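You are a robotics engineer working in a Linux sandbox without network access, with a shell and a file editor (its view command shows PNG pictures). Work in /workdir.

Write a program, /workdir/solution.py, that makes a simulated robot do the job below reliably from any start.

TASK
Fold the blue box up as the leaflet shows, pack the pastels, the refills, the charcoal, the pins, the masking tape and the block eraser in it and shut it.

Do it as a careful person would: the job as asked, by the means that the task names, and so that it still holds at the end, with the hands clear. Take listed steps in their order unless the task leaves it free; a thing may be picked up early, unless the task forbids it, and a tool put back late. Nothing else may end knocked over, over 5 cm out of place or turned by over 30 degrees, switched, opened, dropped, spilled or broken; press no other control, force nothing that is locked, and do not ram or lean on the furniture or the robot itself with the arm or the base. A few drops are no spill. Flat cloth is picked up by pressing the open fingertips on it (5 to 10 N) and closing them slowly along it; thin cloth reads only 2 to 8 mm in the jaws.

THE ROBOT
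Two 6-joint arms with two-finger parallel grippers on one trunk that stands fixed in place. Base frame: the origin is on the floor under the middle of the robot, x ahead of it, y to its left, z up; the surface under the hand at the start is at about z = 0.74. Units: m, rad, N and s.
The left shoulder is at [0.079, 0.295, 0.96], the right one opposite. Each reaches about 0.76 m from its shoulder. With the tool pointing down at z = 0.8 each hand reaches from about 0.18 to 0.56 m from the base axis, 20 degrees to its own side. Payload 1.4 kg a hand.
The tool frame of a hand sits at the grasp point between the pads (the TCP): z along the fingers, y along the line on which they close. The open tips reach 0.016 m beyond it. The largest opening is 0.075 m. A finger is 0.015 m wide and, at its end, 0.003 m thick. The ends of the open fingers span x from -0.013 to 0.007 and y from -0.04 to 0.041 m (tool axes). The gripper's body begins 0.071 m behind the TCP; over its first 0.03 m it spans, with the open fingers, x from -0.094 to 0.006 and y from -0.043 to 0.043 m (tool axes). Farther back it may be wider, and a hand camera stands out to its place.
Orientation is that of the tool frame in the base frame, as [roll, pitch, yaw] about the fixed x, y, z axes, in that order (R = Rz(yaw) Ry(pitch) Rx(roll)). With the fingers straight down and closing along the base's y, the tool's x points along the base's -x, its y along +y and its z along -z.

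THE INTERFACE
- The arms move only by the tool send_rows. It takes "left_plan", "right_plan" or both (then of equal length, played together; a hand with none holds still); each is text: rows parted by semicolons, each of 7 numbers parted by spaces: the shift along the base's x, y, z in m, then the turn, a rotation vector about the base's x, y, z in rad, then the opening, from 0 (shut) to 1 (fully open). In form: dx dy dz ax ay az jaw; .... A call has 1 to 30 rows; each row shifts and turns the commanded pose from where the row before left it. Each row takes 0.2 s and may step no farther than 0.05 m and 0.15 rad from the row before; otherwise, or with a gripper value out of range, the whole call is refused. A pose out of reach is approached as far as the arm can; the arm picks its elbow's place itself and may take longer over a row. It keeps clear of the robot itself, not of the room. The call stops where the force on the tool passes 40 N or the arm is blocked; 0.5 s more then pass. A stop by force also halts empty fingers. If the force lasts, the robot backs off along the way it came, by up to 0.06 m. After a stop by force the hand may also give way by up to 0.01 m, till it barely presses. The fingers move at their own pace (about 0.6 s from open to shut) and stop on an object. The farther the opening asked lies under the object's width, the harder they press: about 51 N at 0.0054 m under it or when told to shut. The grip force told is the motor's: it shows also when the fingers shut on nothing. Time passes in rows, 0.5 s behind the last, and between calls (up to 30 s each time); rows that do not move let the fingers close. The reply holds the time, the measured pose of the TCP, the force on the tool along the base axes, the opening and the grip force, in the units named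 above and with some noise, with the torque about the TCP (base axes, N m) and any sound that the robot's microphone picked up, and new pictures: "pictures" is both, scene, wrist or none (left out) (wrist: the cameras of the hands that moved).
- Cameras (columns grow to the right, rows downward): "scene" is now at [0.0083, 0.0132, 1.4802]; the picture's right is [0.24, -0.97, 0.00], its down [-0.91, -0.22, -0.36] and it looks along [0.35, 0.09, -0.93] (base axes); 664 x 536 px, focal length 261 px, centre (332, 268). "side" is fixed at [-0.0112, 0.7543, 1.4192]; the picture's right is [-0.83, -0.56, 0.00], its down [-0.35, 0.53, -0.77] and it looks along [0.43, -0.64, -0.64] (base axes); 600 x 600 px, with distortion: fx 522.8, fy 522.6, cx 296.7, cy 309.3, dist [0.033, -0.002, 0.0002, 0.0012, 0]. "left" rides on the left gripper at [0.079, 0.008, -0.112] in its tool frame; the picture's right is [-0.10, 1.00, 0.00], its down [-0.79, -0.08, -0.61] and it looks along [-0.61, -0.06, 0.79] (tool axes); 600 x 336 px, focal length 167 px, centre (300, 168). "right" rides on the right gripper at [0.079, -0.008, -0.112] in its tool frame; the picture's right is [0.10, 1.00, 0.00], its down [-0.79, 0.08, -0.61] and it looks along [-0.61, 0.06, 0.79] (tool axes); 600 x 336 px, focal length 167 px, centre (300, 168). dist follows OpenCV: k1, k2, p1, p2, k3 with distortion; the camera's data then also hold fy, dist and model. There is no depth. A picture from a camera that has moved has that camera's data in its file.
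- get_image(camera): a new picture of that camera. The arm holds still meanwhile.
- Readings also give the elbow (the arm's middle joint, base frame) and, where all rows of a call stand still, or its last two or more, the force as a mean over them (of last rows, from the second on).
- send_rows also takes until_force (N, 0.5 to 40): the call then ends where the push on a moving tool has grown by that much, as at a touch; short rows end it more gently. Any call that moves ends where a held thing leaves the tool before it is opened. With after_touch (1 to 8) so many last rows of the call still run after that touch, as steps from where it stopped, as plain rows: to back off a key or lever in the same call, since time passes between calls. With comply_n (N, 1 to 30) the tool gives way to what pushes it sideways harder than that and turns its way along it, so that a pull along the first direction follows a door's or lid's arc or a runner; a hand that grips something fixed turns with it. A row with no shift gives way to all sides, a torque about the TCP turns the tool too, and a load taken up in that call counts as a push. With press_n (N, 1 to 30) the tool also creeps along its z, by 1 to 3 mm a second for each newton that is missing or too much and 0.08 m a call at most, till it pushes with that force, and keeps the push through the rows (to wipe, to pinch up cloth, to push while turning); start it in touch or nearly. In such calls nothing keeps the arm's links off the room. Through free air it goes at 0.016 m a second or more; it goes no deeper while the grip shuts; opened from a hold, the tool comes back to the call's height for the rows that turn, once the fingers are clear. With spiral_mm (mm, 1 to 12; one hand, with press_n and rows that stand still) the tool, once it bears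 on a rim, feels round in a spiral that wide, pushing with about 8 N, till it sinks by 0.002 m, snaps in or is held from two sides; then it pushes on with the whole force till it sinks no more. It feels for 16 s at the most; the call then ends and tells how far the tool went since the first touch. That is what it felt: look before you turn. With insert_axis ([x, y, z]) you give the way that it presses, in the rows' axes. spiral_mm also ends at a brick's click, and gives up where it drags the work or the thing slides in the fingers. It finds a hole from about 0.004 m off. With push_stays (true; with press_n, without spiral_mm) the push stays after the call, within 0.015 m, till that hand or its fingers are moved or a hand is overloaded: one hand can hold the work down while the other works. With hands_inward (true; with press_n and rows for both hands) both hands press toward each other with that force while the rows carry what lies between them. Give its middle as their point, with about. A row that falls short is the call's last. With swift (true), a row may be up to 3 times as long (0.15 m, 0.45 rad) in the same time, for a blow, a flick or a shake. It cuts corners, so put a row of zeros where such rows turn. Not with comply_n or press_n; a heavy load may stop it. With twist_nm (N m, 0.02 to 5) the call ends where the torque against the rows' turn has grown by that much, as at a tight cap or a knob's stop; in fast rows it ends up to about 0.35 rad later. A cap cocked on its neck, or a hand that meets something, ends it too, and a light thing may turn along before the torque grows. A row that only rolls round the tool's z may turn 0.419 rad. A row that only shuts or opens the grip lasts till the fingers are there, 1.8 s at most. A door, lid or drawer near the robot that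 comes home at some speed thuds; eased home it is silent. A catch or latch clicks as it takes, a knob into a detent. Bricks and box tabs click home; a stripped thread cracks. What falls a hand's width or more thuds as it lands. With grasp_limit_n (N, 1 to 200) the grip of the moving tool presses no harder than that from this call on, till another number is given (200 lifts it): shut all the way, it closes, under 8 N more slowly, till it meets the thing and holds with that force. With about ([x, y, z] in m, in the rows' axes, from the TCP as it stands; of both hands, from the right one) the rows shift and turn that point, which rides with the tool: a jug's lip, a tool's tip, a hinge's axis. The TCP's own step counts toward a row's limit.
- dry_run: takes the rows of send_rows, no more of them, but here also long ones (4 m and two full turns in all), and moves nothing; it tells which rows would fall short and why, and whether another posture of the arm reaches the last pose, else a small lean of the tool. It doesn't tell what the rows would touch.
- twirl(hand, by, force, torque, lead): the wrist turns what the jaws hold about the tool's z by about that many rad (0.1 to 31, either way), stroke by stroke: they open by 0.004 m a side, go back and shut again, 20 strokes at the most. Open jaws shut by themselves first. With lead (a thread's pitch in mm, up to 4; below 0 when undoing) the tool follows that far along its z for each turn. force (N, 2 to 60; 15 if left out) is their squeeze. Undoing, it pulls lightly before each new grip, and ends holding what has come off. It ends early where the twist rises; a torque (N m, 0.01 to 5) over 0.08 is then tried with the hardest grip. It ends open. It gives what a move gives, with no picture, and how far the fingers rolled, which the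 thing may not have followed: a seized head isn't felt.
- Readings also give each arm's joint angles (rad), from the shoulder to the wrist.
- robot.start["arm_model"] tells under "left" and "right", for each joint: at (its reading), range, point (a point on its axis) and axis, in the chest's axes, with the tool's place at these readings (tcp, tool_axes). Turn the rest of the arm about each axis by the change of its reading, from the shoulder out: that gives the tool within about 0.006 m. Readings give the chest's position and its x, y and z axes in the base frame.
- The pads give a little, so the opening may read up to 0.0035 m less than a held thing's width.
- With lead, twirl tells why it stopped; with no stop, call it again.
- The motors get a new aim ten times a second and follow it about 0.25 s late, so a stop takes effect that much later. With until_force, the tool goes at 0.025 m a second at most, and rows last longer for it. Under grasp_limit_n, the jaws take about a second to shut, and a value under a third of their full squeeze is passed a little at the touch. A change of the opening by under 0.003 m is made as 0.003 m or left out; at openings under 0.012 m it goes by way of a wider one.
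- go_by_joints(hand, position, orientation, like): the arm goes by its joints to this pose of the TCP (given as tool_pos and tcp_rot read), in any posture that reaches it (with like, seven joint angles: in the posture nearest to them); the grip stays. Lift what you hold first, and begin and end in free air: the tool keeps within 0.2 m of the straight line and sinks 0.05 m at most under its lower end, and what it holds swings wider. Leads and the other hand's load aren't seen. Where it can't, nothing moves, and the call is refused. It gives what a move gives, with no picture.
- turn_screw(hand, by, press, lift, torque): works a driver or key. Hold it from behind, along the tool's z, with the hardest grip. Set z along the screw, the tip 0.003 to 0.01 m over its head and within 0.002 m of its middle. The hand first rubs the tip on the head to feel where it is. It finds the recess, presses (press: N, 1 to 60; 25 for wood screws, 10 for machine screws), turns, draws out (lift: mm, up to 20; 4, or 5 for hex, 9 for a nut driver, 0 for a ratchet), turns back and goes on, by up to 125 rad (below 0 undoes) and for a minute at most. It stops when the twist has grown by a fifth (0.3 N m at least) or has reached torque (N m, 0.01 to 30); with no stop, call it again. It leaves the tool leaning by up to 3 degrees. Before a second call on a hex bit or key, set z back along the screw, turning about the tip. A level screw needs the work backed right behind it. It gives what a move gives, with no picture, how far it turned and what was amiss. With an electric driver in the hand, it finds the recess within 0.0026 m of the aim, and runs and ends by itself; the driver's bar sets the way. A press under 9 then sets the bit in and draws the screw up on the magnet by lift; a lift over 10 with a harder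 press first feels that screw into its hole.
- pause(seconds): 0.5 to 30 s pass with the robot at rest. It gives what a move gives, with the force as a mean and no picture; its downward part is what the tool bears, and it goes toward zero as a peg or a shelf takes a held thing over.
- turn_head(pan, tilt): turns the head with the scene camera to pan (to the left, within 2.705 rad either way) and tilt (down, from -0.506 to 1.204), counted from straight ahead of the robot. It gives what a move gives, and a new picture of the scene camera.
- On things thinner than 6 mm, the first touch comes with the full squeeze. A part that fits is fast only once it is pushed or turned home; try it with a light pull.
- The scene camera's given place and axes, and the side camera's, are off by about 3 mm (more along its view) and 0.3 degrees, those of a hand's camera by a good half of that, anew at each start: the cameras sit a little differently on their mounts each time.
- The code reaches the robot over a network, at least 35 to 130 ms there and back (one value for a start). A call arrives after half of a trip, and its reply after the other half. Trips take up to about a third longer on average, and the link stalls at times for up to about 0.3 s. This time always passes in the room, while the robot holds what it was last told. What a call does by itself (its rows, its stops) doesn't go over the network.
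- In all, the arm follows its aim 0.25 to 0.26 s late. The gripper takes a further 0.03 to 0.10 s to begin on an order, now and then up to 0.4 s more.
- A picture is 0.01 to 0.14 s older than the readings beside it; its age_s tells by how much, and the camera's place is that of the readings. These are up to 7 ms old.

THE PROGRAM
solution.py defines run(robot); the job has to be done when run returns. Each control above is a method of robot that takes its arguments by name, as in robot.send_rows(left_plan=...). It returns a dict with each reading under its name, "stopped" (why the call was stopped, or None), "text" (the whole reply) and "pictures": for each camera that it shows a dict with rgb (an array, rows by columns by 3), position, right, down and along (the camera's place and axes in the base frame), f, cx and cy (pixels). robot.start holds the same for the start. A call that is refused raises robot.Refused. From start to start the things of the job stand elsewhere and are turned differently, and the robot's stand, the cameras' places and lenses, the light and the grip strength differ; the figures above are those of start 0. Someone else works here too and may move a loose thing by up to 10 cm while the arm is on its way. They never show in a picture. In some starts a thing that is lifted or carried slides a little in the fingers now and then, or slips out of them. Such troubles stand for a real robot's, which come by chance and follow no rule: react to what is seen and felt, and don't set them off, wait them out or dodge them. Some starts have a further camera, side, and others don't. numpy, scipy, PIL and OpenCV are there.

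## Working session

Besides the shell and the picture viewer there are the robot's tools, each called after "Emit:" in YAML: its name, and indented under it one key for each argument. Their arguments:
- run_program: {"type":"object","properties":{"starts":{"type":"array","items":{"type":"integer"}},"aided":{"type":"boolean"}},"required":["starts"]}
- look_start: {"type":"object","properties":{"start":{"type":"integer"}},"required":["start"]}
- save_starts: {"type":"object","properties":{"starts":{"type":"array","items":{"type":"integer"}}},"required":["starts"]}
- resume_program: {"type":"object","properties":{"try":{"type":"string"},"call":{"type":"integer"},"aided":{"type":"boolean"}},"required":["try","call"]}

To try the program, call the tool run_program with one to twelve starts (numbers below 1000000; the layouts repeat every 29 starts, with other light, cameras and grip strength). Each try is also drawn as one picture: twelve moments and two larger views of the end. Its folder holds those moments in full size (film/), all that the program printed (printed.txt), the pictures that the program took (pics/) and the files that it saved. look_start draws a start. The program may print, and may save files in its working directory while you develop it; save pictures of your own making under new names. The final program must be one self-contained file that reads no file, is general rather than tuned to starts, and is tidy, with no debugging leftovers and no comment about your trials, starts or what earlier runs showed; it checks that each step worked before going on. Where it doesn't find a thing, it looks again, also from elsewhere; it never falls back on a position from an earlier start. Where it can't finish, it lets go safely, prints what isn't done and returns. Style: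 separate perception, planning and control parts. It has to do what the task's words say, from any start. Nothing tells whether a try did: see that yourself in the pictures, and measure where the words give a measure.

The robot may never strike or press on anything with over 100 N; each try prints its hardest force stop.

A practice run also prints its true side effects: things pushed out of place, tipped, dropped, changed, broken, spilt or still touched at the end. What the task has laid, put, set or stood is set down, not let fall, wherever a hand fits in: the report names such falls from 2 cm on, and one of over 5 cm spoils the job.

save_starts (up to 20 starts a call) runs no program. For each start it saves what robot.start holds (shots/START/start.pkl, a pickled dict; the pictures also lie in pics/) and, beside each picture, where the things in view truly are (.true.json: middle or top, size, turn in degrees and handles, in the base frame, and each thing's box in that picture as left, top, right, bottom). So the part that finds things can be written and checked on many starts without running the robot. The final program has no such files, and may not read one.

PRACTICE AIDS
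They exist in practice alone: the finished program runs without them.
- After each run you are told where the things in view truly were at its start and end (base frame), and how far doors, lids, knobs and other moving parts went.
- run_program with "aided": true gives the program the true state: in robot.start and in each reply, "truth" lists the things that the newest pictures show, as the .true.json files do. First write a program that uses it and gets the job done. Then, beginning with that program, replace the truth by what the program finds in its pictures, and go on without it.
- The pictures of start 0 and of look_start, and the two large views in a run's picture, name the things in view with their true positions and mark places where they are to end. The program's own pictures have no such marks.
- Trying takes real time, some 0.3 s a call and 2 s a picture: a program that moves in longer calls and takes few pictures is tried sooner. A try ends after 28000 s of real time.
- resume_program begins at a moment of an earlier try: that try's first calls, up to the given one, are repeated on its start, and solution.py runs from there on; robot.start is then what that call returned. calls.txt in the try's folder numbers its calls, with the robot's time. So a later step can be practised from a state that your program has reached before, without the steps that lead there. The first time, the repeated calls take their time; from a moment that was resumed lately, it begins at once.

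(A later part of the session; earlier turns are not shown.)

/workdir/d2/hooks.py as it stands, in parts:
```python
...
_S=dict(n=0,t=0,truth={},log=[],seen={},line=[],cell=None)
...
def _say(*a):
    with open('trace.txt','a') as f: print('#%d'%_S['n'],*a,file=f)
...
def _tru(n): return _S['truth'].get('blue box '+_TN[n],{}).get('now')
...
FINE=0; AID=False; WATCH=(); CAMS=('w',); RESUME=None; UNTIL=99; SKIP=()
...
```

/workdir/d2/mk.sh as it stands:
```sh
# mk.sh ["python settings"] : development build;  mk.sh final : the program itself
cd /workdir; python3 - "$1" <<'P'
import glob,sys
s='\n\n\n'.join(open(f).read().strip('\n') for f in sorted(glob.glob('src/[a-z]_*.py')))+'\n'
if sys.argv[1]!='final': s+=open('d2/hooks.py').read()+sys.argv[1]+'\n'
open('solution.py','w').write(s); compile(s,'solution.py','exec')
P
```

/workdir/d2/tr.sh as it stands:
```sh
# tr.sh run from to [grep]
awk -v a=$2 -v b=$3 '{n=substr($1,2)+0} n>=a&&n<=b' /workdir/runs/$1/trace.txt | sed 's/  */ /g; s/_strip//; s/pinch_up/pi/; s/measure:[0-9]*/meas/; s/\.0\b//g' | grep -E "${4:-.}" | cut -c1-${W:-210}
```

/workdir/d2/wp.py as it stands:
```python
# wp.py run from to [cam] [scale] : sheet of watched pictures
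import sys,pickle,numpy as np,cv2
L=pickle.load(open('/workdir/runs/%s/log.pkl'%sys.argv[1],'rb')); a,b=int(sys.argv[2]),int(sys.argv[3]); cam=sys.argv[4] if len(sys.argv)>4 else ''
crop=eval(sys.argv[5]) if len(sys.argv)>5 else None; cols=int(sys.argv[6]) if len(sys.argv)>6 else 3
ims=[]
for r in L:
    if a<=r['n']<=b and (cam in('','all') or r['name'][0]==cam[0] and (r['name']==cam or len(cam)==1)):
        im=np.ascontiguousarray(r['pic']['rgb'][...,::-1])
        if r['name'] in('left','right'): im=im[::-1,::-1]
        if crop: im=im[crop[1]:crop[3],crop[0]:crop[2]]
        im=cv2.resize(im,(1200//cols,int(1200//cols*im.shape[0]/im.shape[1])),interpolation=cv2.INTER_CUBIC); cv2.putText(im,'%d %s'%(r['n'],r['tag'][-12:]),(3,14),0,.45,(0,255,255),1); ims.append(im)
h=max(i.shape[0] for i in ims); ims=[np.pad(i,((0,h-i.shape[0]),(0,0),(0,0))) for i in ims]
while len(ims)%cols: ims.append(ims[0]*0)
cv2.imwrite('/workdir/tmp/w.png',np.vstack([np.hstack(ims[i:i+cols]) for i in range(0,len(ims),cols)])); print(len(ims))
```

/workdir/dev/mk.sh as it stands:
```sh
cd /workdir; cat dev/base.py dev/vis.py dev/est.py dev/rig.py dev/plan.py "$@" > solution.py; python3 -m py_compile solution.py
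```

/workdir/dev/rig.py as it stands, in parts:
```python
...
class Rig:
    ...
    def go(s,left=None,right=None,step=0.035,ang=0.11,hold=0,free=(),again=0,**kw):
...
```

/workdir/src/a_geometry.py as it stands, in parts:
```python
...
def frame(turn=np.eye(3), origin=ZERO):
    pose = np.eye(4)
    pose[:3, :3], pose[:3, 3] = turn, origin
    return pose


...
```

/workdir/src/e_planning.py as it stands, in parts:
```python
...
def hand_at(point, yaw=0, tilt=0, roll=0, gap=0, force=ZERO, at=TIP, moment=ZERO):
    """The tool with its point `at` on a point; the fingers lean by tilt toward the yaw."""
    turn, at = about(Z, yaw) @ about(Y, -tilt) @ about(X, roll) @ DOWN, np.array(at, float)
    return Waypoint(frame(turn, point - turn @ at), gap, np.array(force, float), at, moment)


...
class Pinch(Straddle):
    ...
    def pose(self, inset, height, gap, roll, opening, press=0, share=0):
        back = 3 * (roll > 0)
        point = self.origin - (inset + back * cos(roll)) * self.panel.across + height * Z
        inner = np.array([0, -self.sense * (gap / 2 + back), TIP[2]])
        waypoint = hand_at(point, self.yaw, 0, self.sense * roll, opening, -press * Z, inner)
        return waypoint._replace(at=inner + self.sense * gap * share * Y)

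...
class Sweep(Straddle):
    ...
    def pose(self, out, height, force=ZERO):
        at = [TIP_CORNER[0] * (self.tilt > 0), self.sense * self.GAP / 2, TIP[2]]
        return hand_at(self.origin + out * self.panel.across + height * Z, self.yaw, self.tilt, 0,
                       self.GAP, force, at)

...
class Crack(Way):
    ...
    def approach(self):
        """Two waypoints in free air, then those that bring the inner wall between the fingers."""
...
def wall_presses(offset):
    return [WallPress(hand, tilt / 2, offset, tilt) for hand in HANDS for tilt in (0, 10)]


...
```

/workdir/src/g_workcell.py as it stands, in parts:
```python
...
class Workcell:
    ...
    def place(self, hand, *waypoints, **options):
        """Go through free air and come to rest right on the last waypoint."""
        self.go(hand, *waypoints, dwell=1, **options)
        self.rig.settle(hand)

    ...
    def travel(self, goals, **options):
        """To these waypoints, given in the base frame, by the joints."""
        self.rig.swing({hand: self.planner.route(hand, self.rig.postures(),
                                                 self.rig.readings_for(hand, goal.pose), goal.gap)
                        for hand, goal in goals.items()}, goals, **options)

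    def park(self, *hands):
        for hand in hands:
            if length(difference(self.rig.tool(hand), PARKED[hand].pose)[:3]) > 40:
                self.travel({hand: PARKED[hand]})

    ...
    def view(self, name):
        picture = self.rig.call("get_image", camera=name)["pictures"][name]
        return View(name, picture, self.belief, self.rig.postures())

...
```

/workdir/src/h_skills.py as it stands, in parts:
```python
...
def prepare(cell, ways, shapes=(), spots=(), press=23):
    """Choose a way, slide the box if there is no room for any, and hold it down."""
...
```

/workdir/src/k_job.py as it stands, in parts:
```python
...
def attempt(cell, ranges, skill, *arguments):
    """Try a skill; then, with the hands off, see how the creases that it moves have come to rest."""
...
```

Emit:
run_program:
  starts: [0]
  aided: true

```text
start 0: the program ran to its end; ended at 22 s after 15 calls; force stops 0; side effects: none; picture: runs/094_start0/film.png
truly, at the start (base frame, m): blue box middle [0.448, -0.008, 0.741], turned 14.0 degrees; pastels middle [0.371, 0.411, 0.753], turned -77.0 degrees; blue box inside top [0.448, -0.006, 0.743], turned 14.0 degrees; refills middle [0.54, -0.273, 0.753], turned 94.0 degrees; charcoal middle [0.455, 0.424, 0.753], turned -87.0 degrees; pins middle [0.455, -0.273, 0.753], turned 84.0 degrees; masking tape middle [0.539, 0.437, 0.754], turned -78.0 degrees; block eraser middle [0.37, -0.273, 0.753], turned 93.0 degrees; blue box lid flap middle [0.381, 0.262, 0.741], turned to 0.0 degrees (shut 90.0, open 0.0); blue box left lid wing middle [0.295, 0.153, 0.741], turned to 0.0 degrees (shut 90.0, open 0.0); blue box lid middle [0.402, 0.177, 0.741], turned to 0.0 degrees (shut 90.0, open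 0.0); blue box back wall middle [0.424, 0.087, 0.741], turned to -0.0 degrees (shut 90.0, open 0.0); blue box left back ear middle [0.308, 0.057, 0.741], turned to 0.0 degrees (shut 90.0, open 0.0); blue box right lid wing middle [0.508, 0.206, 0.741], turned to 0.0 degrees (shut 90.0, open 0.0); blue box right back ear middle [0.541, 0.115, 0.741], turned to 0.0 degrees (shut 90.0, open 0.0); cork pad middle [0.455, -0.273, 0.742], turned 90.0 degrees
truly, at the end (base frame, m): blue box middle [0.448, -0.008, 0.742], turned 14.0 degrees; pastels middle [0.371, 0.411, 0.753], turned -77.0 degrees; blue box inside top [0.448, -0.006, 0.743], turned 14.0 degrees; refills middle [0.54, -0.273, 0.753], turned 94.0 degrees; charcoal middle [0.455, 0.424, 0.753], turned -87.0 degrees; pins middle [0.455, -0.273, 0.753], turned 84.0 degrees; masking tape middle [0.539, 0.437, 0.754], turned -78.0 degrees; block eraser middle [0.37, -0.273, 0.753], turned 93.0 degrees; blue box left lid wing middle [0.295, 0.153, 0.742], turned to 0.3 degrees (shut 90.0, open 0.0); blue box left back ear middle [0.308, 0.057, 0.742], turned to 0.0 degrees (shut 90.0, open 0.0); blue box lid middle [0.402, 0.177, 0.741], turned to 0.1 degrees (shut 90.0, open 0.0); blue box back wall middle [0.424, 0.087, 0.742], turned to -0.1 degrees (shut 90.0, open 0.0); blue box wall top middle [0.478, -0.129, 0.742], turned to 0.0 degrees (shut 90.0, open 0.0); blue box front wall middle [0.472, -0.103, 0.742], turned to 0.0 degrees (shut 90.0, open 0.0); blue box inner wall middle [0.485, -0.154, 0.742], turned to 0.0 degrees (shut 90.0, open 0.0); blue box lid flap middle [0.381, 0.262, 0.742], turned to 0.1 degrees (shut 90.0, open 0.0)
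truly, parts that move: blue box lid flap turns from 90 (shut) to 0 (open) degrees: 0 at the start, 0 to 0.1 on the way, 0.1 at the end; blue box left lid wing turns from 90 (shut) to 0 (open) degrees: 0 at the start, 0 to 0.3 on the way, 0.3 at the end; blue box lid turns from 90 (shut) to 0 (open) degrees: 0 at the start, 0 to 0.1 on the way, 0.1 at the end; blue box back wall turns from 90 (shut) to 0 (open) degrees: -0 at the start, -0.1 to -0 on the way, -0.1 at the end; blue box left back ear turns from 90 (shut) to 0 (open) degrees: 0 at the start, 0 to 0 on the way, 0 at the end; blue box right lid wing turns from 90 (shut) to 0 (open) degrees: 0 at the start, 0 to 0 on the way, 0 at the end; blue box right back ear turns from 90 (shut) to 0 (open) degrees: 0 at the start, 0 to 0 on the way, -0 at the end; blue box left side turns from 90 (shut) to 0 (open) degrees: 0 at the start, 0 to 0 on the way, 0 at the end
.0, 0.0002], [-0.0003, -0.0002, 1.0]]
head pan, tilt: [0.237, 1.201]
zero L [0.3284 0.1359 0.7577] [ 3.135 -0.016  3.132] F [0.6, -1.4, 26.4] R [0.3358 0.0097 0.8648] [ 3.134 -0.011  3.141] None [] t 9.2
back10 L [0.3283 0.136  0.7577] [ 3.135 -0.016  3.132] F [0.5, -1.3, 26.6] R [ 0.3334 -0.0016  0.8616] [-3.137 -0.024  3.128] None [] t 10.4
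back10 L [0.3283 0.136  0.7577] [ 3.135 -0.016  3.132] F [0.9, -1.2, 26.7] R [ 0.3332 -0.0108  0.8615] [-3.137 -0.024  3.126] None [] t 11.6
back10 L [0.3283 0.136  0.7577] [ 3.135 -0.016  3.132] F [1.0, -1.5, 26.0] R [ 0.3333 -0.0206  0.8615] [-3.137 -0.023  3.126] None [] t 12.8
back10 L [0.3283 0.136  0.7576] [ 3.135 -0.016  3.132] F [1.1, -1.8, 26.1] R [ 0.3333 -0.0307  0.8614] [-3.137 -0.023  3.126] None [] t 14.0
left up10 L [0.3302 0.1345 0.76  ] [ 3.14  -0.005  3.131] F [3.7, -2.9, 7.1] R [ 0.3334 -0.0307  0.8614] [-3.137 -0.023  3.126] None [] t 15.1
left up10 L [0.3322 0.1337 0.7654] [-3.136  0.007  3.133] F [1.7, -1.9, -4.1] R [ 0.3334 -0.0307  0.8615] [-3.137 -0.023  3.126] None [] t 16.3
far L [0.3322 0.1338 0.7656] [-3.137  0.005  3.133] F [1.1, -1.5, -2.6] R [ 0.5326 -0.0956  0.8586] [3.072 0.153 3.119] None [('right hand out of reach, approached as far as the arm can', 'row 5 (row 5: joint 4 at its end (1 is at the shoulder); short by 0.046 m and 0.0 rad)')] t 18.0
back10 L [0.3322 0.1338 0.7656] [-3.137  0.007  3.133] F [1.2, -0.5, -3.3] R [ 0.494  -0.1072  0.8565] [3.121 0.033 3.129] None [] t 19.2
back10 L [0.3322 0.1337 0.7657] [-3.137  0.007  3.133] F [2.5, -1.2, -2.9] R [ 0.4723 -0.113   0.8601] [ 3.141 -0.016  3.135] None [] t 20.4
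back10 L [0.3323 0.1337 0.7658] [-3.137  0.007  3.133] F [1.5, -1.8, -2.7] R [ 0.4619 -0.1125  0.8596] [-3.141 -0.018  3.138] None [] t 21.6
gbj L [0.3323 0.1337 0.7658] [-3.137  0.007  3.133] F [2.0, -1.0, -3.0] R [ 0.4621 -0.1126  0.8596] [ 3.14  -0.016  3.14 ] None [] t 22.4
time_s: 22.4
left_tool_pos: [0.3323, 0.1337, 0.7658]
left_tcp_rot: [-3.137, 0.007, 3.133]
left_ft_force: [2.0, -1.0, -3.0]
left_wrist_torque: [-0.05, -0.04, 0.0]
left_finger_gap: 0.075
left_grip_force: 0.1
left_joint angles: [0.483, 0.606, 0.0, 1.951, 0.578, 1.569, 0.475]
left_elbow: [0.211, 0.2209, 1.1772]
right_tool_pos: [0.4621, -0.1126, 0.8596]
right_tcp_rot: [3.14, -0.016, 3.14]
right_ft_force: [-7.2, -2.1, -1.1]
right_wrist_torque: [-0.02, -0.02, 0.01]
right_finger_gap: 0.075
right_grip_force: 0.0
right_joint angles: [0.394, 0.953, 0.0, 0.913, 1.292, 1.564, 0.398]
right_elbow: [0.2771, -
```

```bash
cd /workdir; head -12 runs/094_start0/printed.txt | cut -c1-420
```

```text
start L [0.3327 0.2142 0.9538] [-3.138  0.005  3.133] F [0.1, 0.5, 0.0] R [ 0.2761 -0.4405  0.9525] [-3.14  -0.012  3.133] None [] t 0.0
press L [0.3299 0.1346 0.7594] [-3.14  -0.007  3.127] F [-1.7, 0.3, 13.8] R [ 0.276  -0.4405  0.9525] [-3.14  -0.012  3.133] None [] t 2.8
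press L [0.3286 0.1356 0.7579] [ 3.136 -0.016  3.13 ] F [0.2, -0.6, 26.5] R [ 0.276  -0.4405  0.9525] [-3.14  -0.012  3.133] None [] t 4.4
meet L [0.3285 0.1359 0.7578] [ 3.135 -0.016  3.131] F [1.3, -1.6, 25.4] R [0.3375 0.011  0.8645] [ 3.129e+00 -3.000e-03 -3.138e+00] None [('right hand out of reach, approached as far as the arm can', 'row 15 (row 15: the arm would meet the other arm; short by 0.03 m and 0.0 rad)')] t 8.0
time_s: 8.0
left_tool_pos: [0.3285, 0.1359, 0.7578]
left_tcp_rot: [3.135, -0.016, 3.131]
left_ft_force: [1.3, -1.6, 25.4]
left_wrist_torque: [0.87, -0.15, -0.09]
left_finger_gap: 0.0746
left_grip_force: 0.0
left_joint angles: [0.485, 0.632, 0.0, 1.948, 0.578, 1.569, 0.475]
```

```bash
cd /workdir; cp tmp/solution_093.py solution.py; grep -h -E "^#[0-9]+ (LidClose|LidLift|LidPush|EarTurn|Sweep|Crack|Tuck|Pinch|Stow|WallPress)" runs/093_*/trace.txt runs/089_*/trace.txt | python3 -c "
import sys,re,collections,numpy as np
D=collections.defaultdict(list);M=collections.Counter()
for l in sys.stdin:
    m=re.match(r'#\d+ (\w+) (.*?) ?room (-?\d+)',l); k=(m.group(1),m.group(2))
    if '->' in l: M[k]+=1
    else: D[k].append(int(m.group(3)))
for k in sorted(D): print(k,'n',len(D[k]),'moves',M[k],'room',np.percentile(D[k],[0,25,50]))
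"; sed -n '/def true_chain/,/^    def /p' src/c_perception.py; sed -n '/^def twisted/,/^def /p;/^def blend/,/^def /p;/^def difference/,/^def /p' src/a_geometry.py
```

```text
('Crack', '') n 20 moves 7 room [ 8. 10. 13.]
('EarTurn', 'far back ear') n 15 moves 6 room [15. 20. 20.]
('EarTurn', 'far front ear') n 16 moves 1 room [18. 20. 20.]
('EarTurn', 'near back ear') n 20 moves 0 room [16.  19.5 20. ]
('EarTurn', 'near front ear') n 16 moves 2 room [14. 20. 20.]
('LidClose', '') n 17 moves 0 room [ 7. 20. 20.]
('LidLift', '') n 34 moves 1 room [15. 20. 20.]
('LidPush', '') n 12 moves 1 room [20. 20. 20.]
('Pinch', 'far') n 26 moves 6 room [12. 20. 20.]
('Pinch', 'far wing') n 15 moves 0 room [20. 20. 20.]
('Pinch', 'flap') n 15 moves 1 room [18. 20. 20.]
('Pinch', 'inner') n 39 moves 5 room [14. 20. 20.]
('Pinch', 'near') n 19 moves 11 room [18. 20. 20.]
('Pinch', 'near wing') n 17 moves 12 room [12. 19. 20.]
('Stow', '') n 119 moves 2 room [13. 20. 20.]
('Sweep', 'far') n 31 moves 0 room [20. 20. 20.]
('Sweep', 'far wing') n 22 moves 0 room [20. 20. 20.]
('Sweep', 'flap') n 15 moves 0 room [18. 20. 20.]
('Sweep', 'near') n 29 moves 0 room [20. 20. 20.]
('Sweep', 'near wing') n 16 moves 0 room [15. 20. 20.]
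('Tuck', '') n 18 moves 2 room [20. 20. 20.]
('WallPress', '') n 5 moves 0 room [20. 20. 20.]
    def true_chain(self, hand):
        """The arm's kinematics as they truly are in a working posture: near enough for planning."""
        chain = copy(self.chains[hand])
        chain.zero = chain.zero - self.mean[self.PARTS[hand]][:6]
        working = chain.solve(frame(DOWN, (450, 50 * SIDE[hand], TABLE + 50)))[0]
        chain.base = self.tool_pose(hand, working) @ invert(chain.forward(working)[0])
        return chain

    def readings_for(self, hand, goal, angles):
def difference(goal, pose):
    """The shift and the rotation vector that lead from a pose to a goal."""
    turn = goal[..., :3, :3] @ pose[..., :3, :3].swapaxes(-1, -2)
    return np.concatenate([goal[..., :3, 3] - pose[..., :3, 3], rotation_vector(turn)], -1)


def blend(first, second, share):
def blend(first, second, share):
    return twisted(share * difference(second, first), first[:3, 3]) @ first


def twisted(twist, pivot):
def twisted(twist, pivot):
    """The motion that shifts by twist[:3] and turns by twist[3:] about a pivot."""
    turn = rotation(twist[3:])
    return frame(turn, pivot + twist[:3] - turn @ pivot)


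def direction(degrees):
```

```bash
cd /workdir; W=200 bash d2/tr.sh 093_start104 225 325 | grep -v touch; grep -h HEARD runs/093_start10[0-7]/trace.txt | cut -c1-120 | head -40
```

```text
#225 see meas r 191/195 box 352,-53,-3 (err -2.4,-0.4,-0.5) fbe=89/90 s0.90
#225 => @208 turn_ear ('far back ear', 157) box 352,-53,-3 (err -2.4,-0.4,-0.5) fbe=89/90
#225 STEP 7 lock the front wall
#225 Pinch inner room 20 hand=right cost=5 offset=15 sense=-1 roll=44 
#227 see pi:2506 r 217/223 box 353,-53,-3 (err -0.9,-0.2,-0.4) 
#236 see meas r 179/191 box 358,-31,-3 (err -1.9,1.8,-0.1) inn=21/23 s1.00
#236 => @225 pi ('inner',) box 358,-31,-3 (err -1.9,1.8,-0.1) inn=21/23
#236 Crack room 13 hand=right cost=0 tilt=0 hold 0,62 -> 375,-75,8 by WallGrip
#239 see slide:2472 l 144/162 box 359,-35,-3 (err -1.1,-1.7,0.4) 
#245 see slide:2480 l 154/184 box 379,-76,7 (err -2.5,0.2,0.5) 
#245 Crack room 13 hand=right cost=0 tilt=0 hold 0,62 
#247 see prepare:2495 l 158/169 box 381,-78,7 (err -1.3,-2.3,0.5) 
#253 see crack:2573 r 132/139 box 383,-76,7 (err -1.2,2.2,-0.4) 
#259 STOP crack:2580 stopped in row 18 (right hand): the held thing left the tool; the commanded pose is now the measured
#271 see meas r 236/255 box 383,-75,7 (err 0.7,2,-0) fro=43/43 top=55/56 inn=28/26 s0.97 s0.97 s0.96
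#271 => @236 crack () box 383,-75,7 (err 0.7,2,-0) fro=43/43 top=55/56 inn=28/26
#271 Tuck room 20 hand=right cost=0 tilt=10 hold 0,50 
#274 see prepare:2495 l 162/182 box 380,-78,7 (err -2,-0.6,0.2) !inn=32/26 
#279 see tuck:2604 r 111/116 box 380,-75,7 (err -2.6,2.1,-0.3) !top=50/56 
#295 see meas r 115/123 box 374,-83,6 (err -8.4,-5.9,-0.4) fro=99/90 top=81/70 inn=80/108 !nea=84/89 s0.25 s0.12 s0.00
#298 see meas r+l 359/394 box 379,-83,7 (err -3.2,-6.4,0.9) fro=95/90 top=87/70 inn=3/108 !nea=84/89 s0.93 s0.92 s0.64
#298 => @271 tuck () box 379,-83,7 (err -3.2,-6.4,0.9) fro=95/90 top=87/70 inn=3/108 !nea=84/89
#298 WallPress room 20 hand=right cost=0 offset=0 tilt=0 
#301 see press_wall_top:2620 r 132/141 box 381,-79,6 (err -1.3,-1.7,0.4) !top=80/70 !inn=99/108 
#306 see meas r 138/143 box 380,-79,6 (err -1.5,-1.9,0.3) fro=92/90 !top=80/70 !inn=99/108 s1.00
#306 => @298 press_wall_top (0,) box 380,-79,6 (err -1.5,-1.9,0.3) fro=92/90 !top=80/70 !inn=99/108
#306 WallPress room 20 hand=right cost=0 offset=-45 tilt=0 
#308 see press_wall_top:2620 r 201/212 box 379,-76,6 (err -3.1,1,0.5) !top=80/70 !inn=99/108 !nea=81/89 
#313 see meas r 181/186 box 379,-81,7 (err -3,-3.7,0.6) fro=94/90 !top=80/70 !inn=99/107 !nea=80/89 s1.00
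#313 => @306 press_wall_top (-45,) box 379,-81,7 (err -3,-3.7,0.6) fro=94/90 !top=80/70 !inn=99/107 !nea=80/89
#313 WallPress room 20 hand=right cost=0 offset=45 tilt=0 
#315 see press_wall_top:2620 r 124/137 box 379,-78,7 (err -2.6,-0.8,1) !top=80/70 !inn=99/107 !nea=81/89 
#320 see meas r 178/183 box 380,-80,7 (err -2.2,-3.4,0.5) fro=94/90 !top=80/70 !inn=99/107 !nea=80/89 s1.00
#320 => @313 press_wall_top (45,) box 380,-80,7 (err -2.2,-3.4,0.5) fro=94/90 !top=80/70 !inn=99/107 !nea=80/89
#320 STEP 8 fold the lid flap
#320 Pinch flap room 20 hand=left cost=0 offset=0 sense=1 roll=44 
#323 see pi:2506 l 246/252 box 376,-77,6 (err -5.5,0.3,0.4) 
#454 HEARD click, click
#314 HEARD click, click
#305 HEARD click, click
#410 HEARD click, click
#324 HEARD click, click
#321 HEARD click, click
```

```bash
cd /workdir; for r in runs/089_* runs/093_*; do echo -n "$(basename $r) "; grep -o '| 7@[^|]*' $r/printed.txt | cut -c1-330; done; python3 d2/wp.py 093_start104 294 322 r "(100,0,500,336)" 4
```

```text
089_start69 | 7@198 cr:40,66/51,15/32 tu:55/52,25/51,90/63 [Trouble the inner wall is not between the fingers] cr:47/40,77/42,12/52 cr:48/42,8/56,58/16 tu:88,82,98 
089_start70 | 7@266 pi:21 cr:44,54/50,21/25 tu:90,81,104/99 
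089_start71 | 7@235 pi:14/18 pi:22 cr:40,56,28 tu:90,113/81,40/98 
089_start74 | 7@229 pi:18 cr:45/39,13/60,71/28 tu:94/90,82,98 
089_start75 | 7@216 cr:36,79/59,7/25 tu:89,103/81,74/98 
089_start76 | 7@297 pi:21 cr:40,57,24 tu:93/90,104/81,62/98 
089_start77 | 7@266 pi:16 pi:30/27 cr:42,42/51,40/28 tu:90,84/78,106/101 pr:90 
089_start78 | 7@216 pi:22 cr:44,49,28 tu:90,70/79,50/100 
093_start100 093_start101 | 7@304 pi:17 pi:19/23 [Trouble stopped in row 3 (left hand): the force on the tool passed i] cr:1,6/2,14/23 pi:17/28 cr:44,56/48,20/28 tu:57/52,10/50,103/64 cr:43,53,15 tu:90,79,98 
093_start102 | 7@255 pi:20 cr:46,52,24 tu:90,58/80,110/99 
093_start103 | 7@248 pi:19 cr:43,37/51,44/26 tu:90,95/80,81/99 
093_start104 | 7@225 pi:21 cr:43,55,28 tu:95/90,87/70,3/108 pr:92 pr:94/90 pr:94/90 
093_start105 | 7@265 pi:23 cr:49,57/52,14/21 tu:58/52,23/52,88/64 cr:41,52,23 tu:91,81/75,38/104 pr:90 
093_start106 | 7@280 cr:43,53/50,22/26 tu:90,100/80,45/99 
093_start107 | 7@266 pi:22 cr:44/37,7/58,73/28 tu:90,80,92/99 
8
```

View /workdir/tmp/w.png

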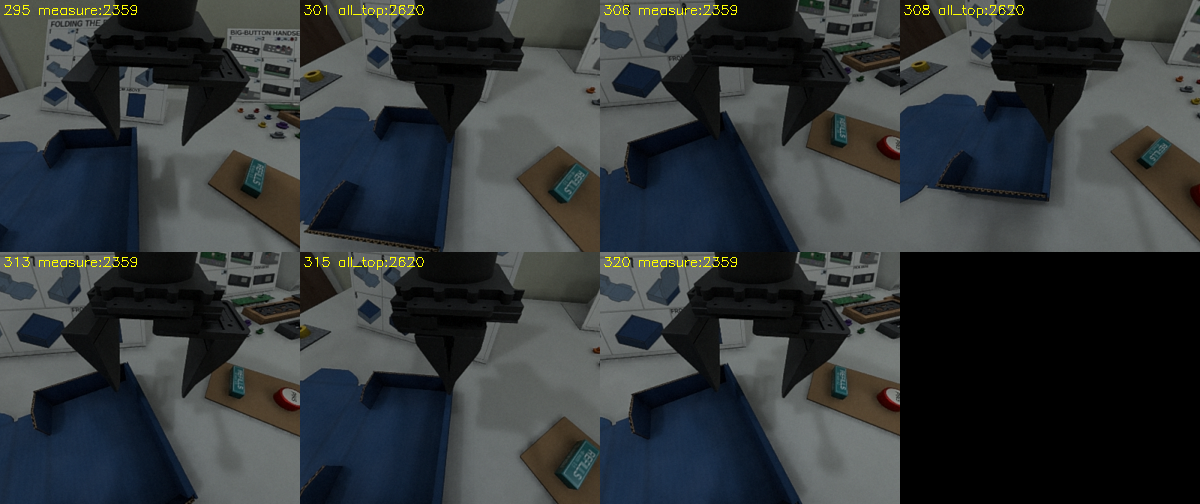

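```bash
cd /workdir; bash d2/mk.sh "RESUME=('093_start104',271); UNTIL=7; WATCH=('tuck_strip','press_wall_top'); CAMS=('w','o'); FINE=1; STEPS[7]=('x',lambda c:[attempt(c,{'front':(30,90,15)},tuck_strip),attempt(c,{'front':(30,90,15)},press_wall_top,0)])"; python3 -c "import solution" && echo ok; sed -n '/^def blank_panels/,/^def panel_frames/p' src/b_models.py
```

```text
ok
def blank_panels():
    def mirrored(half):
        return half + [(-u, v) for u, v in half[::-1]]

    panels = {
        "floor": Panel("", (0, 0), 0, mirrored([(96.4, -74.1), (96.4, 74.1)])),
        "front": Panel("floor", (0, -74.1), -90, mirrored([(97.8, -121.2), (97.8, -74.1)])),
        "top": Panel("front", (0, -121.2), -90, mirrored([(93.6, -127.9), (93.6, -121.2)])),
        "inner": Panel("top", (0, -127.9), -90, mirrored([
            (36, -172.6), (37.5, -175.4), (68.5, -175.4), (70, -172.6), (90.5, -172.6),
            (93.6, -127.9)])),
        "back": Panel("floor", (0, 74.1), 90, mirrored([(96.4, 74.1), (96.4, 122)])),
        "lid": Panel("back", (0, 121.2), 90, mirrored([(92.5, 121.2), (92.5, 259.2)])),
        "flap": Panel("lid", (0, 259.2), 90, mirrored([(87, 259.2), (75, 297.5)]))}
    for side, sign, outward in (("near", -1, 180), ("far", 1, 0)):
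        for name, parent, hinge, way, outline in (
                (side, "floor", (96.4, 0), outward,
                 [(96.4, -71.5), (143.4, -71.5), (143.4, 71.5), (96.4, 71.5)]),
                (side + " front ear", side, (120, -70.8), -90,
                 [(99.6, -130), (131, -130), (141.5, -110.5), (141.5, -70.8), (99.6, -70.8)]),
                (side + " back ear", side, (120, 70.5), 90,
                 [(99.6, 70.5), (141.5, 70.5), (141.5, 105), (131, 125), (99.6, 125)]),
                (side + " wing", "lid", (92, 203), outward,
                 [(92, 127), (98.5, 128), (105, 132), (112, 139), (121, 151.5), (131, 169),
                  (131, 237), (92, 252)])):
            panels[name] = Panel(parent, (sign * hinge[0], hinge[1]), way,
                                 [(sign * u, v) for u, v in outline][::sign])
    return panels


PANELS = blank_panels()
CREASES = [name for name in PANELS if name != "floor"]
SIDES = ("near", "far")
STRIP = ("front", "top", "inner")       # the three panels of the double front wall


def lineage(name):
    """The creases that carry a panel."""
    return [] if name == "floor" else [name] + lineage(PANELS[name].parent)


def panel_frames(angles):
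```

Emit:
resume_program:
  try: "093_start104"
  call: 271
  aided: true

```text
start 104: the program ran to its end; ended at 738 s after 121 calls; force stops 0; side effects: none; picture: runs/095_start104/film.png
truly, at the start (base frame, m): blue box middle [0.427, -0.032, 0.741], turned -19.0 degrees; pastels middle [0.414, 0.355, 0.753], turned -94.0 degrees; blue box inside top [0.427, -0.031, 0.743], turned -19.0 degrees; refills middle [0.405, -0.332, 0.753], turned 138.0 degrees; charcoal middle [0.499, 0.342, 0.753], turned -104.0 degrees; pins middle [0.343, -0.391, 0.753], turned 127.0 degrees; masking tape middle [0.583, 0.33, 0.754], turned -95.0 degrees; block eraser middle [0.281, -0.45, 0.753], turned 137.0 degrees; blue box inner wall middle [0.378, -0.175, 0.741], turned to 0.0 degrees (shut 90.0, open 0.0); blue box wall top middle [0.386, -0.15, 0.741], turned to -0.0 degrees (shut 90.0, open 0.0); blue box front wall middle [0.395, -0.125, 0.741], turned to -0.0 degrees (shut 90.0, open 0.0); blue box left front ear middle [0.281, -0.088, 0.741], turned to -0.0 degrees (shut 90.0, open 0.0); blue box right front ear middle [0.508, -0.166, 0.741], turned to -0.0 degrees (shut 90.0, open 0.0); blue box left side middle [0.313, 0.006, 0.741], turned to 0.0 degrees (shut 90.0, open 0.0); blue box right side middle [0.54, -0.071, 0.741], turned to 0.0 degrees (shut 90.0, open 0.0); cork pad middle [0.343, -0.391, 0.742], turned 133.0 degrees
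truly, at the end (base frame, m): blue box middle [0.382, -0.077, 0.742], turned 7.0 degrees; pastels middle [0.414, 0.355, 0.753], turned -94.0 degrees; blue box inside top [0.382, -0.075, 0.743], turned 7.0 degrees; refills middle [0.405, -0.332, 0.753], turned 138.0 degrees; charcoal middle [0.499, 0.342, 0.753], turned -104.0 degrees; pins middle [0.343, -0.391, 0.753], turned 127.0 degrees; masking tape middle [0.583, 0.33, 0.754], turned -95.0 degrees; block eraser middle [0.281, -0.45, 0.753], turned 137.0 degrees; cork pad middle [0.343, -0.391, 0.742], turned 133.0 degrees; felt pad middle [0.499, 0.342, 0.742], turned -98.0 degrees; blue box lid flap middle [0.35, 0.2, 0.742], turned to 0.0 degrees (shut 90.0, open 0.0); rocker button middle [0.53, -0.48, 0.748], turned -90.0 degrees; blue box left front ear middle [0.323, -0.155, 0.765], turned to 89.6 degrees (shut 90.0, open 0.0); square button middle [0.53, -0.535, 0.748], turned -90.0 degrees; blue box wall top middle [0.39, -0.147, 0.788], turned to 90.8 degrees (shut 90.0, open 0.0); blue box front wall middle [0.391, -0.15, 0.765], turned to 89.4 degrees (shut 90.0, open 0.0)
truly, parts that move: blue box inner wall turns from 90 (shut) to 0 (open) degrees: 0 at the start, 0 to 109.2 on the way, 88.3 at the end; blue box wall top turns from 90 (shut) to 0 (open) degrees: -0 at the start, -7.8 to 103.7 on the way, 90.8 at the end; blue box front wall turns from 90 (shut) to 0 (open) degrees: -0 at the start, -0.3 to 91.2 on the way, 89.4 at the end; blue box left front ear turns from 90 (shut) to 0 (open) degrees: -0 at the start, -28.4 to 145.3 on the way, 89.6 at the end; blue box right front ear turns from 90 (shut) to 0 (open) degrees: -0 at the start, -14.6 to 146.2 on the way, 89.6 at the end;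 blue box left side turns from 90 (shut) to 0 (open) degrees: 0 at the start, 0 to 148.7 on the way, 89.3 at the end; blue box right side turns from 90 (shut) to 0 (open) degrees: 0 at the start, 0 to 143.1 on the way, 89.3 at the end; blue box left lid wing turns from 90 (shut) to 0 (open) degrees: 0 at the start, 0 to 0.3 on the way, 0.3 at the end
| 7@271 tu:90 pr:89 | END@391 t=738 cpu=4
```

```bash
cd /workdir; W=190 bash d2/tr.sh 095_start104 271 391 | sed 's/|box.*t0//' | grep -v "touch" 
```

```text
#271 STEP 7 x
#271 Tuck room 20 hand=right cost=0 tilt=10 hold 0,50 
#274 see prepare:2495 l 158/180 box 381,-78,7 (err -1.4,-0.8,0) 
#279 see tuck:2604 r 110/111 box 381,-75,7 (err -2,2.1,-0.3) 
#282 tuck:2605 |r -7,-98,75.6 5,-139,13.7 g75.1 F-1,0,2 |l 6,45,3.7 -8,43,3.9 g14.8 F1,0,15  fro=43 top=56 inn=26 nfe=84 nbe=90 ffe=84 fbe=90
#285 tuck:2606 |r -8,-72,75.2 3,-113,13.1 g75.1 F4,-3,-4 |l 6,46,3.7 -8,43,3.9 g14.8 F2,-1,15  fro=48 top=59 inn=32
#288 tuck:2606 |r -7,-55,86.5 5,-96,24.3 g75.1 F6,-4,-3 |l 5,44,4.3 -9,41,4.5 g14.8 F1,0,15  
#291 tuck:2606 |r -7,-43,93.3 4,-84,31 g75.1 F5,-5,-4 |l 6,43,4.8 -9,40,5 g14.8 F1,2,13  fro=71 nfe=86 ffe=86
#294 tuck:2606 |r -7,-33,96.3 4,-74,34.3 g75.1 F5,-7,-3 |l 5,42,4.9 -9,40,5.1 g14.8 F-2,4,13  fro=90 top=54 nfe=96 ffe=98
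#297 tuck:2607 |r -6,-45,78.1 2,-73,35 g52.2 F-4,-2,2 |l 5,43,4.9 -9,40,5.1 g14.8 F-2,4,14  fro=91 nfe=97
#300 tuck:2607 |r -6,-37,72.6 1,-72,34.8 g52.2 F5,-8,-1 |l 5,43,4.9 -9,40,5.1 g14.8 F-2,4,13  
#303 tuck:2607 |r -4,-32,62 1,-73,33.9 g49.6 F5,-6,-0 |l 6,43,4.7 -9,41,4.9 g14.8 F1,0,16  
#306 tuck:2607 |r -2,-31,50.3 1,-73,33.4 g45.5 F1,-5,1 |l 6,43,4.7 -9,41,4.9 g14.8 F-4,3,13  top=49 inn=50 ffe=96
#309 tuck:2607 |r -0,-37,38 0,-74,33.1 g37.4 F-1,-4,2 |l 6,44,4.5 -9,41,4.7 g14.8 F-1,1,13  top=62 inn=57 nfe=94 ffe=94
#312 tuck:2607 |r -1,-46,30.4 -1,-75,30.1 g28.9 F-2,-3,5 |l 6,45,4.2 -9,42,4.4 g14.8 F-2,3,14  fro=90 top=77 inn=61 nfe=92 ffe=92
#315 tuck:2607 |r -2,-52,19.6 -2,-76,19.9 g24.1 F0,-2,5 |l 6,46,3.6 -9,43,3.8 g14.8 F-2,2,15  top=91 inn=64 nfe=90 ffe=90
#316 STOP tuck:2607 stopped in row 3 (right hand): the held thing left the tool; the commanded pose is now the measured 
#318 tuck:2607 |r -1,-55,17.9 -1,-77,18.1 g21.5 F0,1,2 |l 8,44,6.5 -7,41,6.6 g14.8 F-2,2,4  fro=89 top=84 inn=81
#321 tuck:2608 |r -1,-68,17.7 -1,-76,18 g8.5 F4,2,2 |l 8,46,4.4 -7,43,4.5 g14.8 F1,-0,14  fro=90 top=71 inn=109
#324 tuck:2612 |r -1,-68,24.1 -1,-77,24.3 g9.2 F2,1,-10 |l 8,46,4.8 -7,43,4.9 g14.8 F-0,0,16 |box 383,-76,744 y7 t2 bac=2
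#327 tuck:2613 |r -1,-67,24 -2,-76,24.2 g9.2 F5,2,-7 |l 8,46,4.9 -7,43,5 g14.8 F1,-0,15 |box 383,-76,744 y7 t2 
#330 tuck:2614 |r -2,-70,17.5 -2,-79,17.8 g9.2 F2,1,4 |l 8,46,4.2 -7,43,4.3 g14.8 F-0,-1,13  top=74 inn=107 bac=0
#333 tuck:2614 |r -2,-70,16 -2,-79,16.3 g9.2 F-1,2,13 |l 8,46,4.2 -7,43,4.3 g14.8 F-1,-1,13  top=79 inn=101
#336 tuck:2612 |r -1,-67,25.4 -1,-77,25.6 g9.2 F2,3,-10 |l 8,46,5 -7,43,5.1 g14.8 F-2,1,17 |box 382,-76,745 y7 t3 bac=3
#339 tuck:2613 |r -1,-68,24.8 -2,-77,25 g9.2 F4,4,-6 |l 8,46,5 -7,43,5.1 g14.8 F-2,2,16 |box 382,-76,745 y7 t3 
#340 HEARD click, click
#342 tuck:2614 |r -3,-70,16.3 -3,-79,16.6 g9.2 F5,3,12 |l 8,46,4.3 -7,43,4.4 g14.8 F0,-1,12  top=80 inn=100 bac=0
#345 tuck:2614 |r -3,-71,14.8 -3,-80,15 g8.9 F-0,2,23 |l 8,46,4.2 -7,43,4.3 g14.8 F-0,-1,12  
#348 tuck:2615 |r -4,-56,14.9 -4,-93,16.2 g37 F2,1,-4 |l 8,46,4.3 -7,43,4.4 g14.8 F-0,-1,13  fro=90 inn=99
#351 tuck:2615 |r -3,-55,15.3 -3,-92,16.5 g37 F-0,-1,-4 |l 8,46,4.3 -7,43,4.4 g14.8 F-1,-0,13  
#354 tuck:2615 |r -3,-55,15.5 -3,-92,16.7 g37 F0,0,-2 |l 8,46,4.3 -7,43,4.4 g14.8 F-1,-0,13  
#357 tuck:2615 |r 2,-55,86.5 2,-92,87.4 g37 F0,0,-3 |l 8,46,4.3 -7,43,4.4 g14.8 F-1,-1,14  
#362 see meas r 254/285 box 379,-77,6 (err -2.7,-0.7,-0.7) fro=90/90 !top=56/80 !inn=30/99 !ffe=81/90 s0.87
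#362 => @271 tuck () box 379,-77,6 (err -2.7,-0.7,-0.7) fro=90/90 !top=56/80 !inn=30/99 !ffe=81/90
#362 WallPress room 20 hand=right cost=0 offset=0 tilt=0 
#364 see press_wall_top:2620 r 188/193 box 380,-75,7 (err -2.3,0.7,-0.3) !top=57/80 !inn=29/99 !ffe=81/90 
#367 press_wall_top:2621 |r 1,-68,58.7 g0 F-1,0,2  nea=89 far=89
#370 press_wall_top:2621 |r -1,-70,59.3 g0 F0,0,-1  
#373 press_wall_top:2622 |r 2,-69,50.4 g0 F-3,-2,7  
#376 press_wall_top:2622 |r 2,-69,50.3 g0 F-4,-2,7  
#379 press_wall_top:2622 |r 0,-71,46.6 g0 F3,2,23  top=91 inn=88
#382 press_wall_top:2623 |r 1,-69,50.9 g0 F-1,-1,-1  
#385 press_wall_top:2623 |r 2,-69,91 g0 F1,0,-2  
#388 see meas l 119/175 box 381,-79,7 (err -1.1,-2.1,0.1) fro=91/89 !top=60/91 !inn=33/88 !ffe=81/90 s0.65
#391 see meas l+r 253/348 box 380,-79,7 (err -1.7,-1.5,-0.2) fro=89/89 !top=63/91 !inn=33/88 !ffe=78/90 s0.59
#391 => @362 press_wall_top (0,) box 380,-79,7 (err -1.7,-1.5,-0.2) fro=89/89 !top=63/91 !inn=33/88 !ffe=78/90
```

```bash
cd /workdir; cat >> tmp/exp1.py <<'E'
E
cat > tmp/exp1.py <<'E'
RESUME=('093_start104',298); UNTIL=7; WATCH=('press_wall_top',); CAMS=('w',); FINE=1
def peek(c):
    for u in (-55,55):
        c.park('right'); c.travel({'left':hand_at([u,-25,45],-80,0,0,OPEN).on(c.box)}); c.view('left')
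    c.go('left',hand_at([0,-25,110],-80,0,0,OPEN))
    _say({n:_tru(n) for n in CREASES})
    for n in ('inner wall','wall top','front wall','left front ear','right front ear'): _say(_S['truth'].get('blue box '+n))
    attempt(c,{'front':(30,90,15)},press_wall_top,0)
STEPS[7]=('x',peek)
E
bash d2/mk.sh "$(cat tmp/exp1.py)"; python3 -c "import solution" && echo ok
```

```text
ok
```

Emit:
resume_program:
  try: "093_start104"
  call: 298
  aided: true

```text
start 104: the program ran to its end; ended at 696 s after 2 calls; force stops 0; side effects: postbox roll is still touched; picture: runs/096_start104/film.png
truly, at the start (base frame, m): blue box middle [0.427, -0.032, 0.741], turned -19.0 degrees; pastels middle [0.414, 0.355, 0.753], turned -94.0 degrees; blue box inside top [0.427, -0.031, 0.743], turned -19.0 degrees; refills middle [0.405, -0.332, 0.753], turned 138.0 degrees; charcoal middle [0.499, 0.342, 0.753], turned -104.0 degrees; pins middle [0.343, -0.391, 0.753], turned 127.0 degrees; masking tape middle [0.583, 0.33, 0.754], turned -95.0 degrees; block eraser middle [0.281, -0.45, 0.753], turned 137.0 degrees; blue box inner wall middle [0.378, -0.175, 0.741], turned to 0.0 degrees (shut 90.0, open 0.0); blue box wall top middle [0.386, -0.15, 0.741], turned to -0.0 degrees (shut 90.0, open 0.0); blue box front wall middle [0.395, -0.125, 0.741], turned to -0.0 degrees (shut 90.0, open 0.0); blue box left front ear middle [0.281, -0.088, 0.741], turned to -0.0 degrees (shut 90.0, open 0.0); blue box right front ear middle [0.508, -0.166, 0.741], turned to -0.0 degrees (shut 90.0, open 0.0); blue box left side middle [0.313, 0.006, 0.741], turned to 0.0 degrees (shut 90.0, open 0.0); blue box right side middle [0.54, -0.071, 0.741], turned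 to 0.0 degrees (shut 90.0, open 0.0); cork pad middle [0.343, -0.391, 0.742], turned 133.0 degrees
truly, at the end (base frame, m): blue box middle [0.374, -0.06, 0.742], turned 2.0 degrees; pastels middle [0.414, 0.355, 0.753], turned -94.0 degrees; blue box inside top [0.374, -0.058, 0.743], turned 2.0 degrees; refills middle [0.405, -0.332, 0.753], turned 138.0 degrees; charcoal middle [0.499, 0.342, 0.753], turned -104.0 degrees; pins middle [0.343, -0.391, 0.753], turned 127.0 degrees; masking tape middle [0.583, 0.33, 0.754], turned -95.0 degrees; block eraser middle [0.281, -0.45, 0.753], turned 137.0 degrees; blue box left front ear middle [0.309, -0.133, 0.766], turned to 89.6 degrees (shut 90.0, open 0.0); blue box wall top middle [0.377, -0.13, 0.79], turned to 69.7 degrees (shut 90.0, open 0.0); blue box inner wall middle [0.376, -0.126, 0.768], turned to 108.1 degrees (shut 90.0, open 0.0); blue box front wall middle [0.377, -0.134, 0.765], turned to 90.0 degrees (shut 90.0, open 0.0); blue box left side middle [0.277, -0.064, 0.765], turned to 88.8 degrees (shut 90.0, open 0.0); blue box right front ear middle [0.445, -0.128, 0.766], turned to 89.7 degrees (shut 90.0, open 0.0); blue box left back ear middle [0.3, 0.008, 0.765], turned to 90.3 degrees (shut 90.0, open 0.0); blue box right side middle [0.471, -0.056, 0.765], turned to 88.3 degrees (shut 90.0, open 0.0)
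truly, parts that move: blue box inner wall turns from 90 (shut) to 0 (open) degrees: 0 at the start, 0 to 111.3 on the way, 108.1 at the end; blue box wall top turns from 90 (shut) to 0 (open) degrees: -0 at the start, -0 to 89.2 on the way, 69.7 at the end; blue box front wall turns from 90 (shut) to 0 (open) degrees: -0 at the start, -0 to 90.5 on the way, 90 at the end; blue box left front ear turns from 90 (shut) to 0 (open) degrees: -0 at the start, -0 to 96.4 on the way, 89.6 at the end; blue box right front ear turns from 90 (shut) to 0 (open) degrees: -0 at the start, -0 to 98.2 on the way, 89.7 at the end; blue box left side turns from 90 (shut) to 0 (open) degrees: 0 at the start, 0 to 88.9 on the way, 88.8 at the end; blue box right side turns from 90 (shut) to 0 (open) degrees: 0 at the start, 0 to 88.3 on the way, 88.3 at the end; blue box right back ear turns from 90 (shut) to 0 (open) degrees: 89.7 at the start, 89.6 to 89.7 on the way, 89.6 at the end
| 7@298 STOPPED Trouble("out of the left hand's reach") t=696 cpu=0
```

View /workdir/runs/096_start104/film.png

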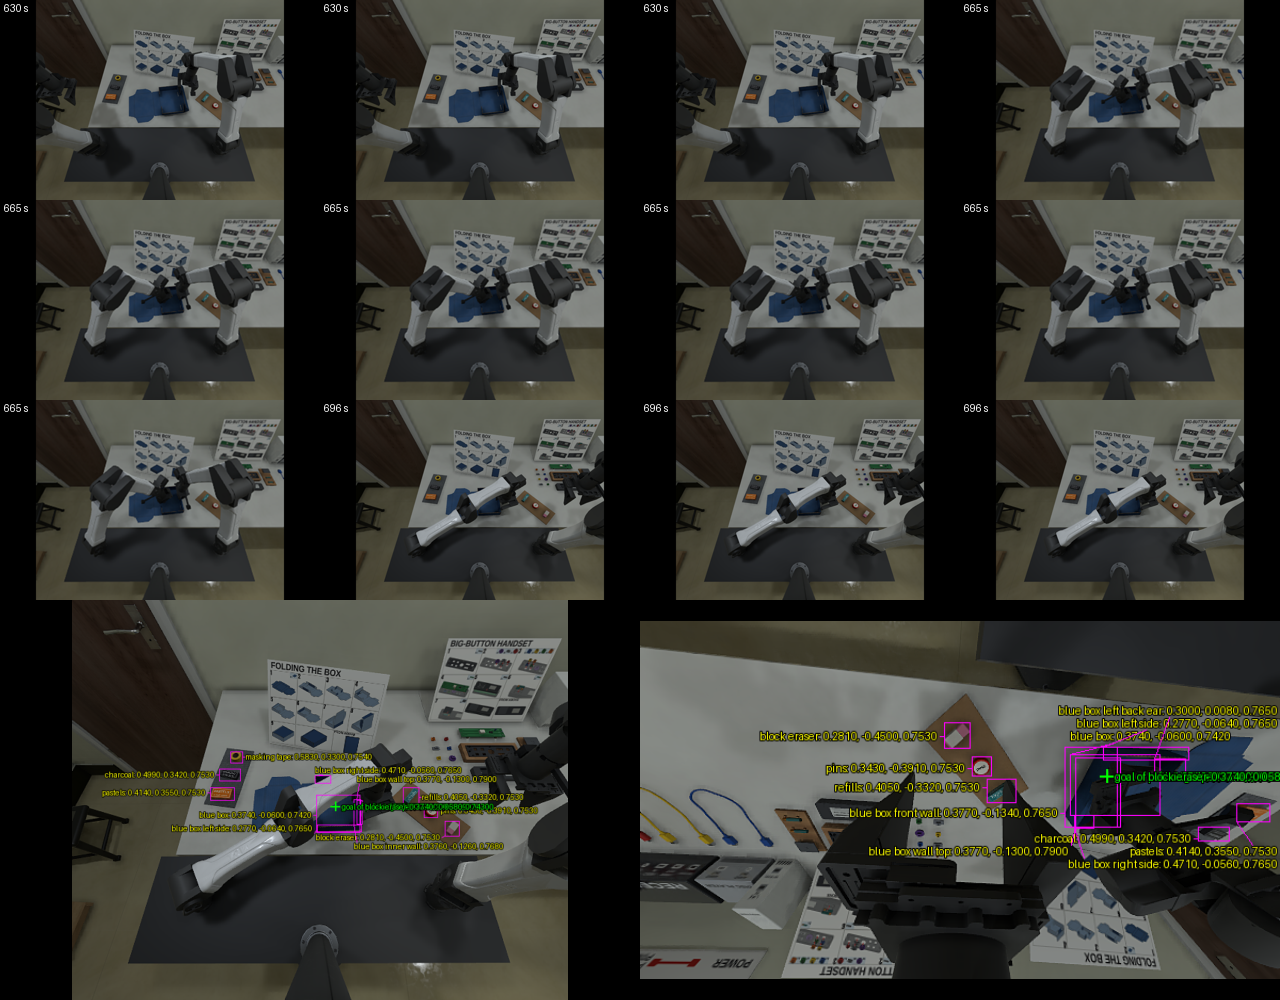

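```bash
cd /workdir; cat runs/096_start104/trace.txt; tail -8 runs/096_start104/calls.txt; sed -n 290,302p runs/093_start104/calls.txt; ls runs/096_start104
```

```text
#298 STEP 7 x
293 679.4 s send_rows
294 682.6 s send_rows
295 682.8 s get_image
296 687.1 s send_rows
297 692.2 s send_rows
298 692.3 s get_image
299 696.2 s send_rows
300 696.4 s get_image
290 669.4 s send_rows
291 672.7 s send_rows
292 675.0 s send_rows
293 679.4 s send_rows
294 682.6 s send_rows
295 682.8 s get_image
296 687.1 s send_rows
297 692.2 s send_rows
298 692.3 s get_image
299 699.2 s send_rows
300 702.4 s send_rows
301 702.6 s get_image
302 703.7 s send_rows
calls.txt
film
film.png
log.pkl
pics
printed.txt
sag.pkl
solution.py
states.pkl
trace.txt
```

```bash
cd /workdir; cat > tmp/exp1.py <<'E'
RESUME=('093_start104',298); UNTIL=7; WATCH=('press_wall_top',); CAMS=('w',); FINE=1
def press_wall_top(cell, offset):
    way = prepare(cell, wall_presses(offset))
    cell.approach(way.hand, way.pose(HOVER + 20))
    for v,p in ((0,28),(2,28),(3.5,28),(2,34)):
        sh=lambda w: w._replace(pose=frame(origin=(0,v,0))@w.pose)
        cell.place(way.hand, sh(way.pose(60)))
        cell.go(way.hand, sh(way.pose(49)), sh(way.pose(49,p/2)), sh(way.pose(press=p)), step=4,dwell=2)
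        cell.go(way.hand, sh(way.pose()), way.pose(HOVER ))
STEPS[7]=('x',lambda c:attempt(c,{'front':(30,90,15)},press_wall_top,0))
E
bash d2/mk.sh "$(cat tmp/exp1.py)"; python3 -c "import solution" && echo ok
```

```text
ok
```

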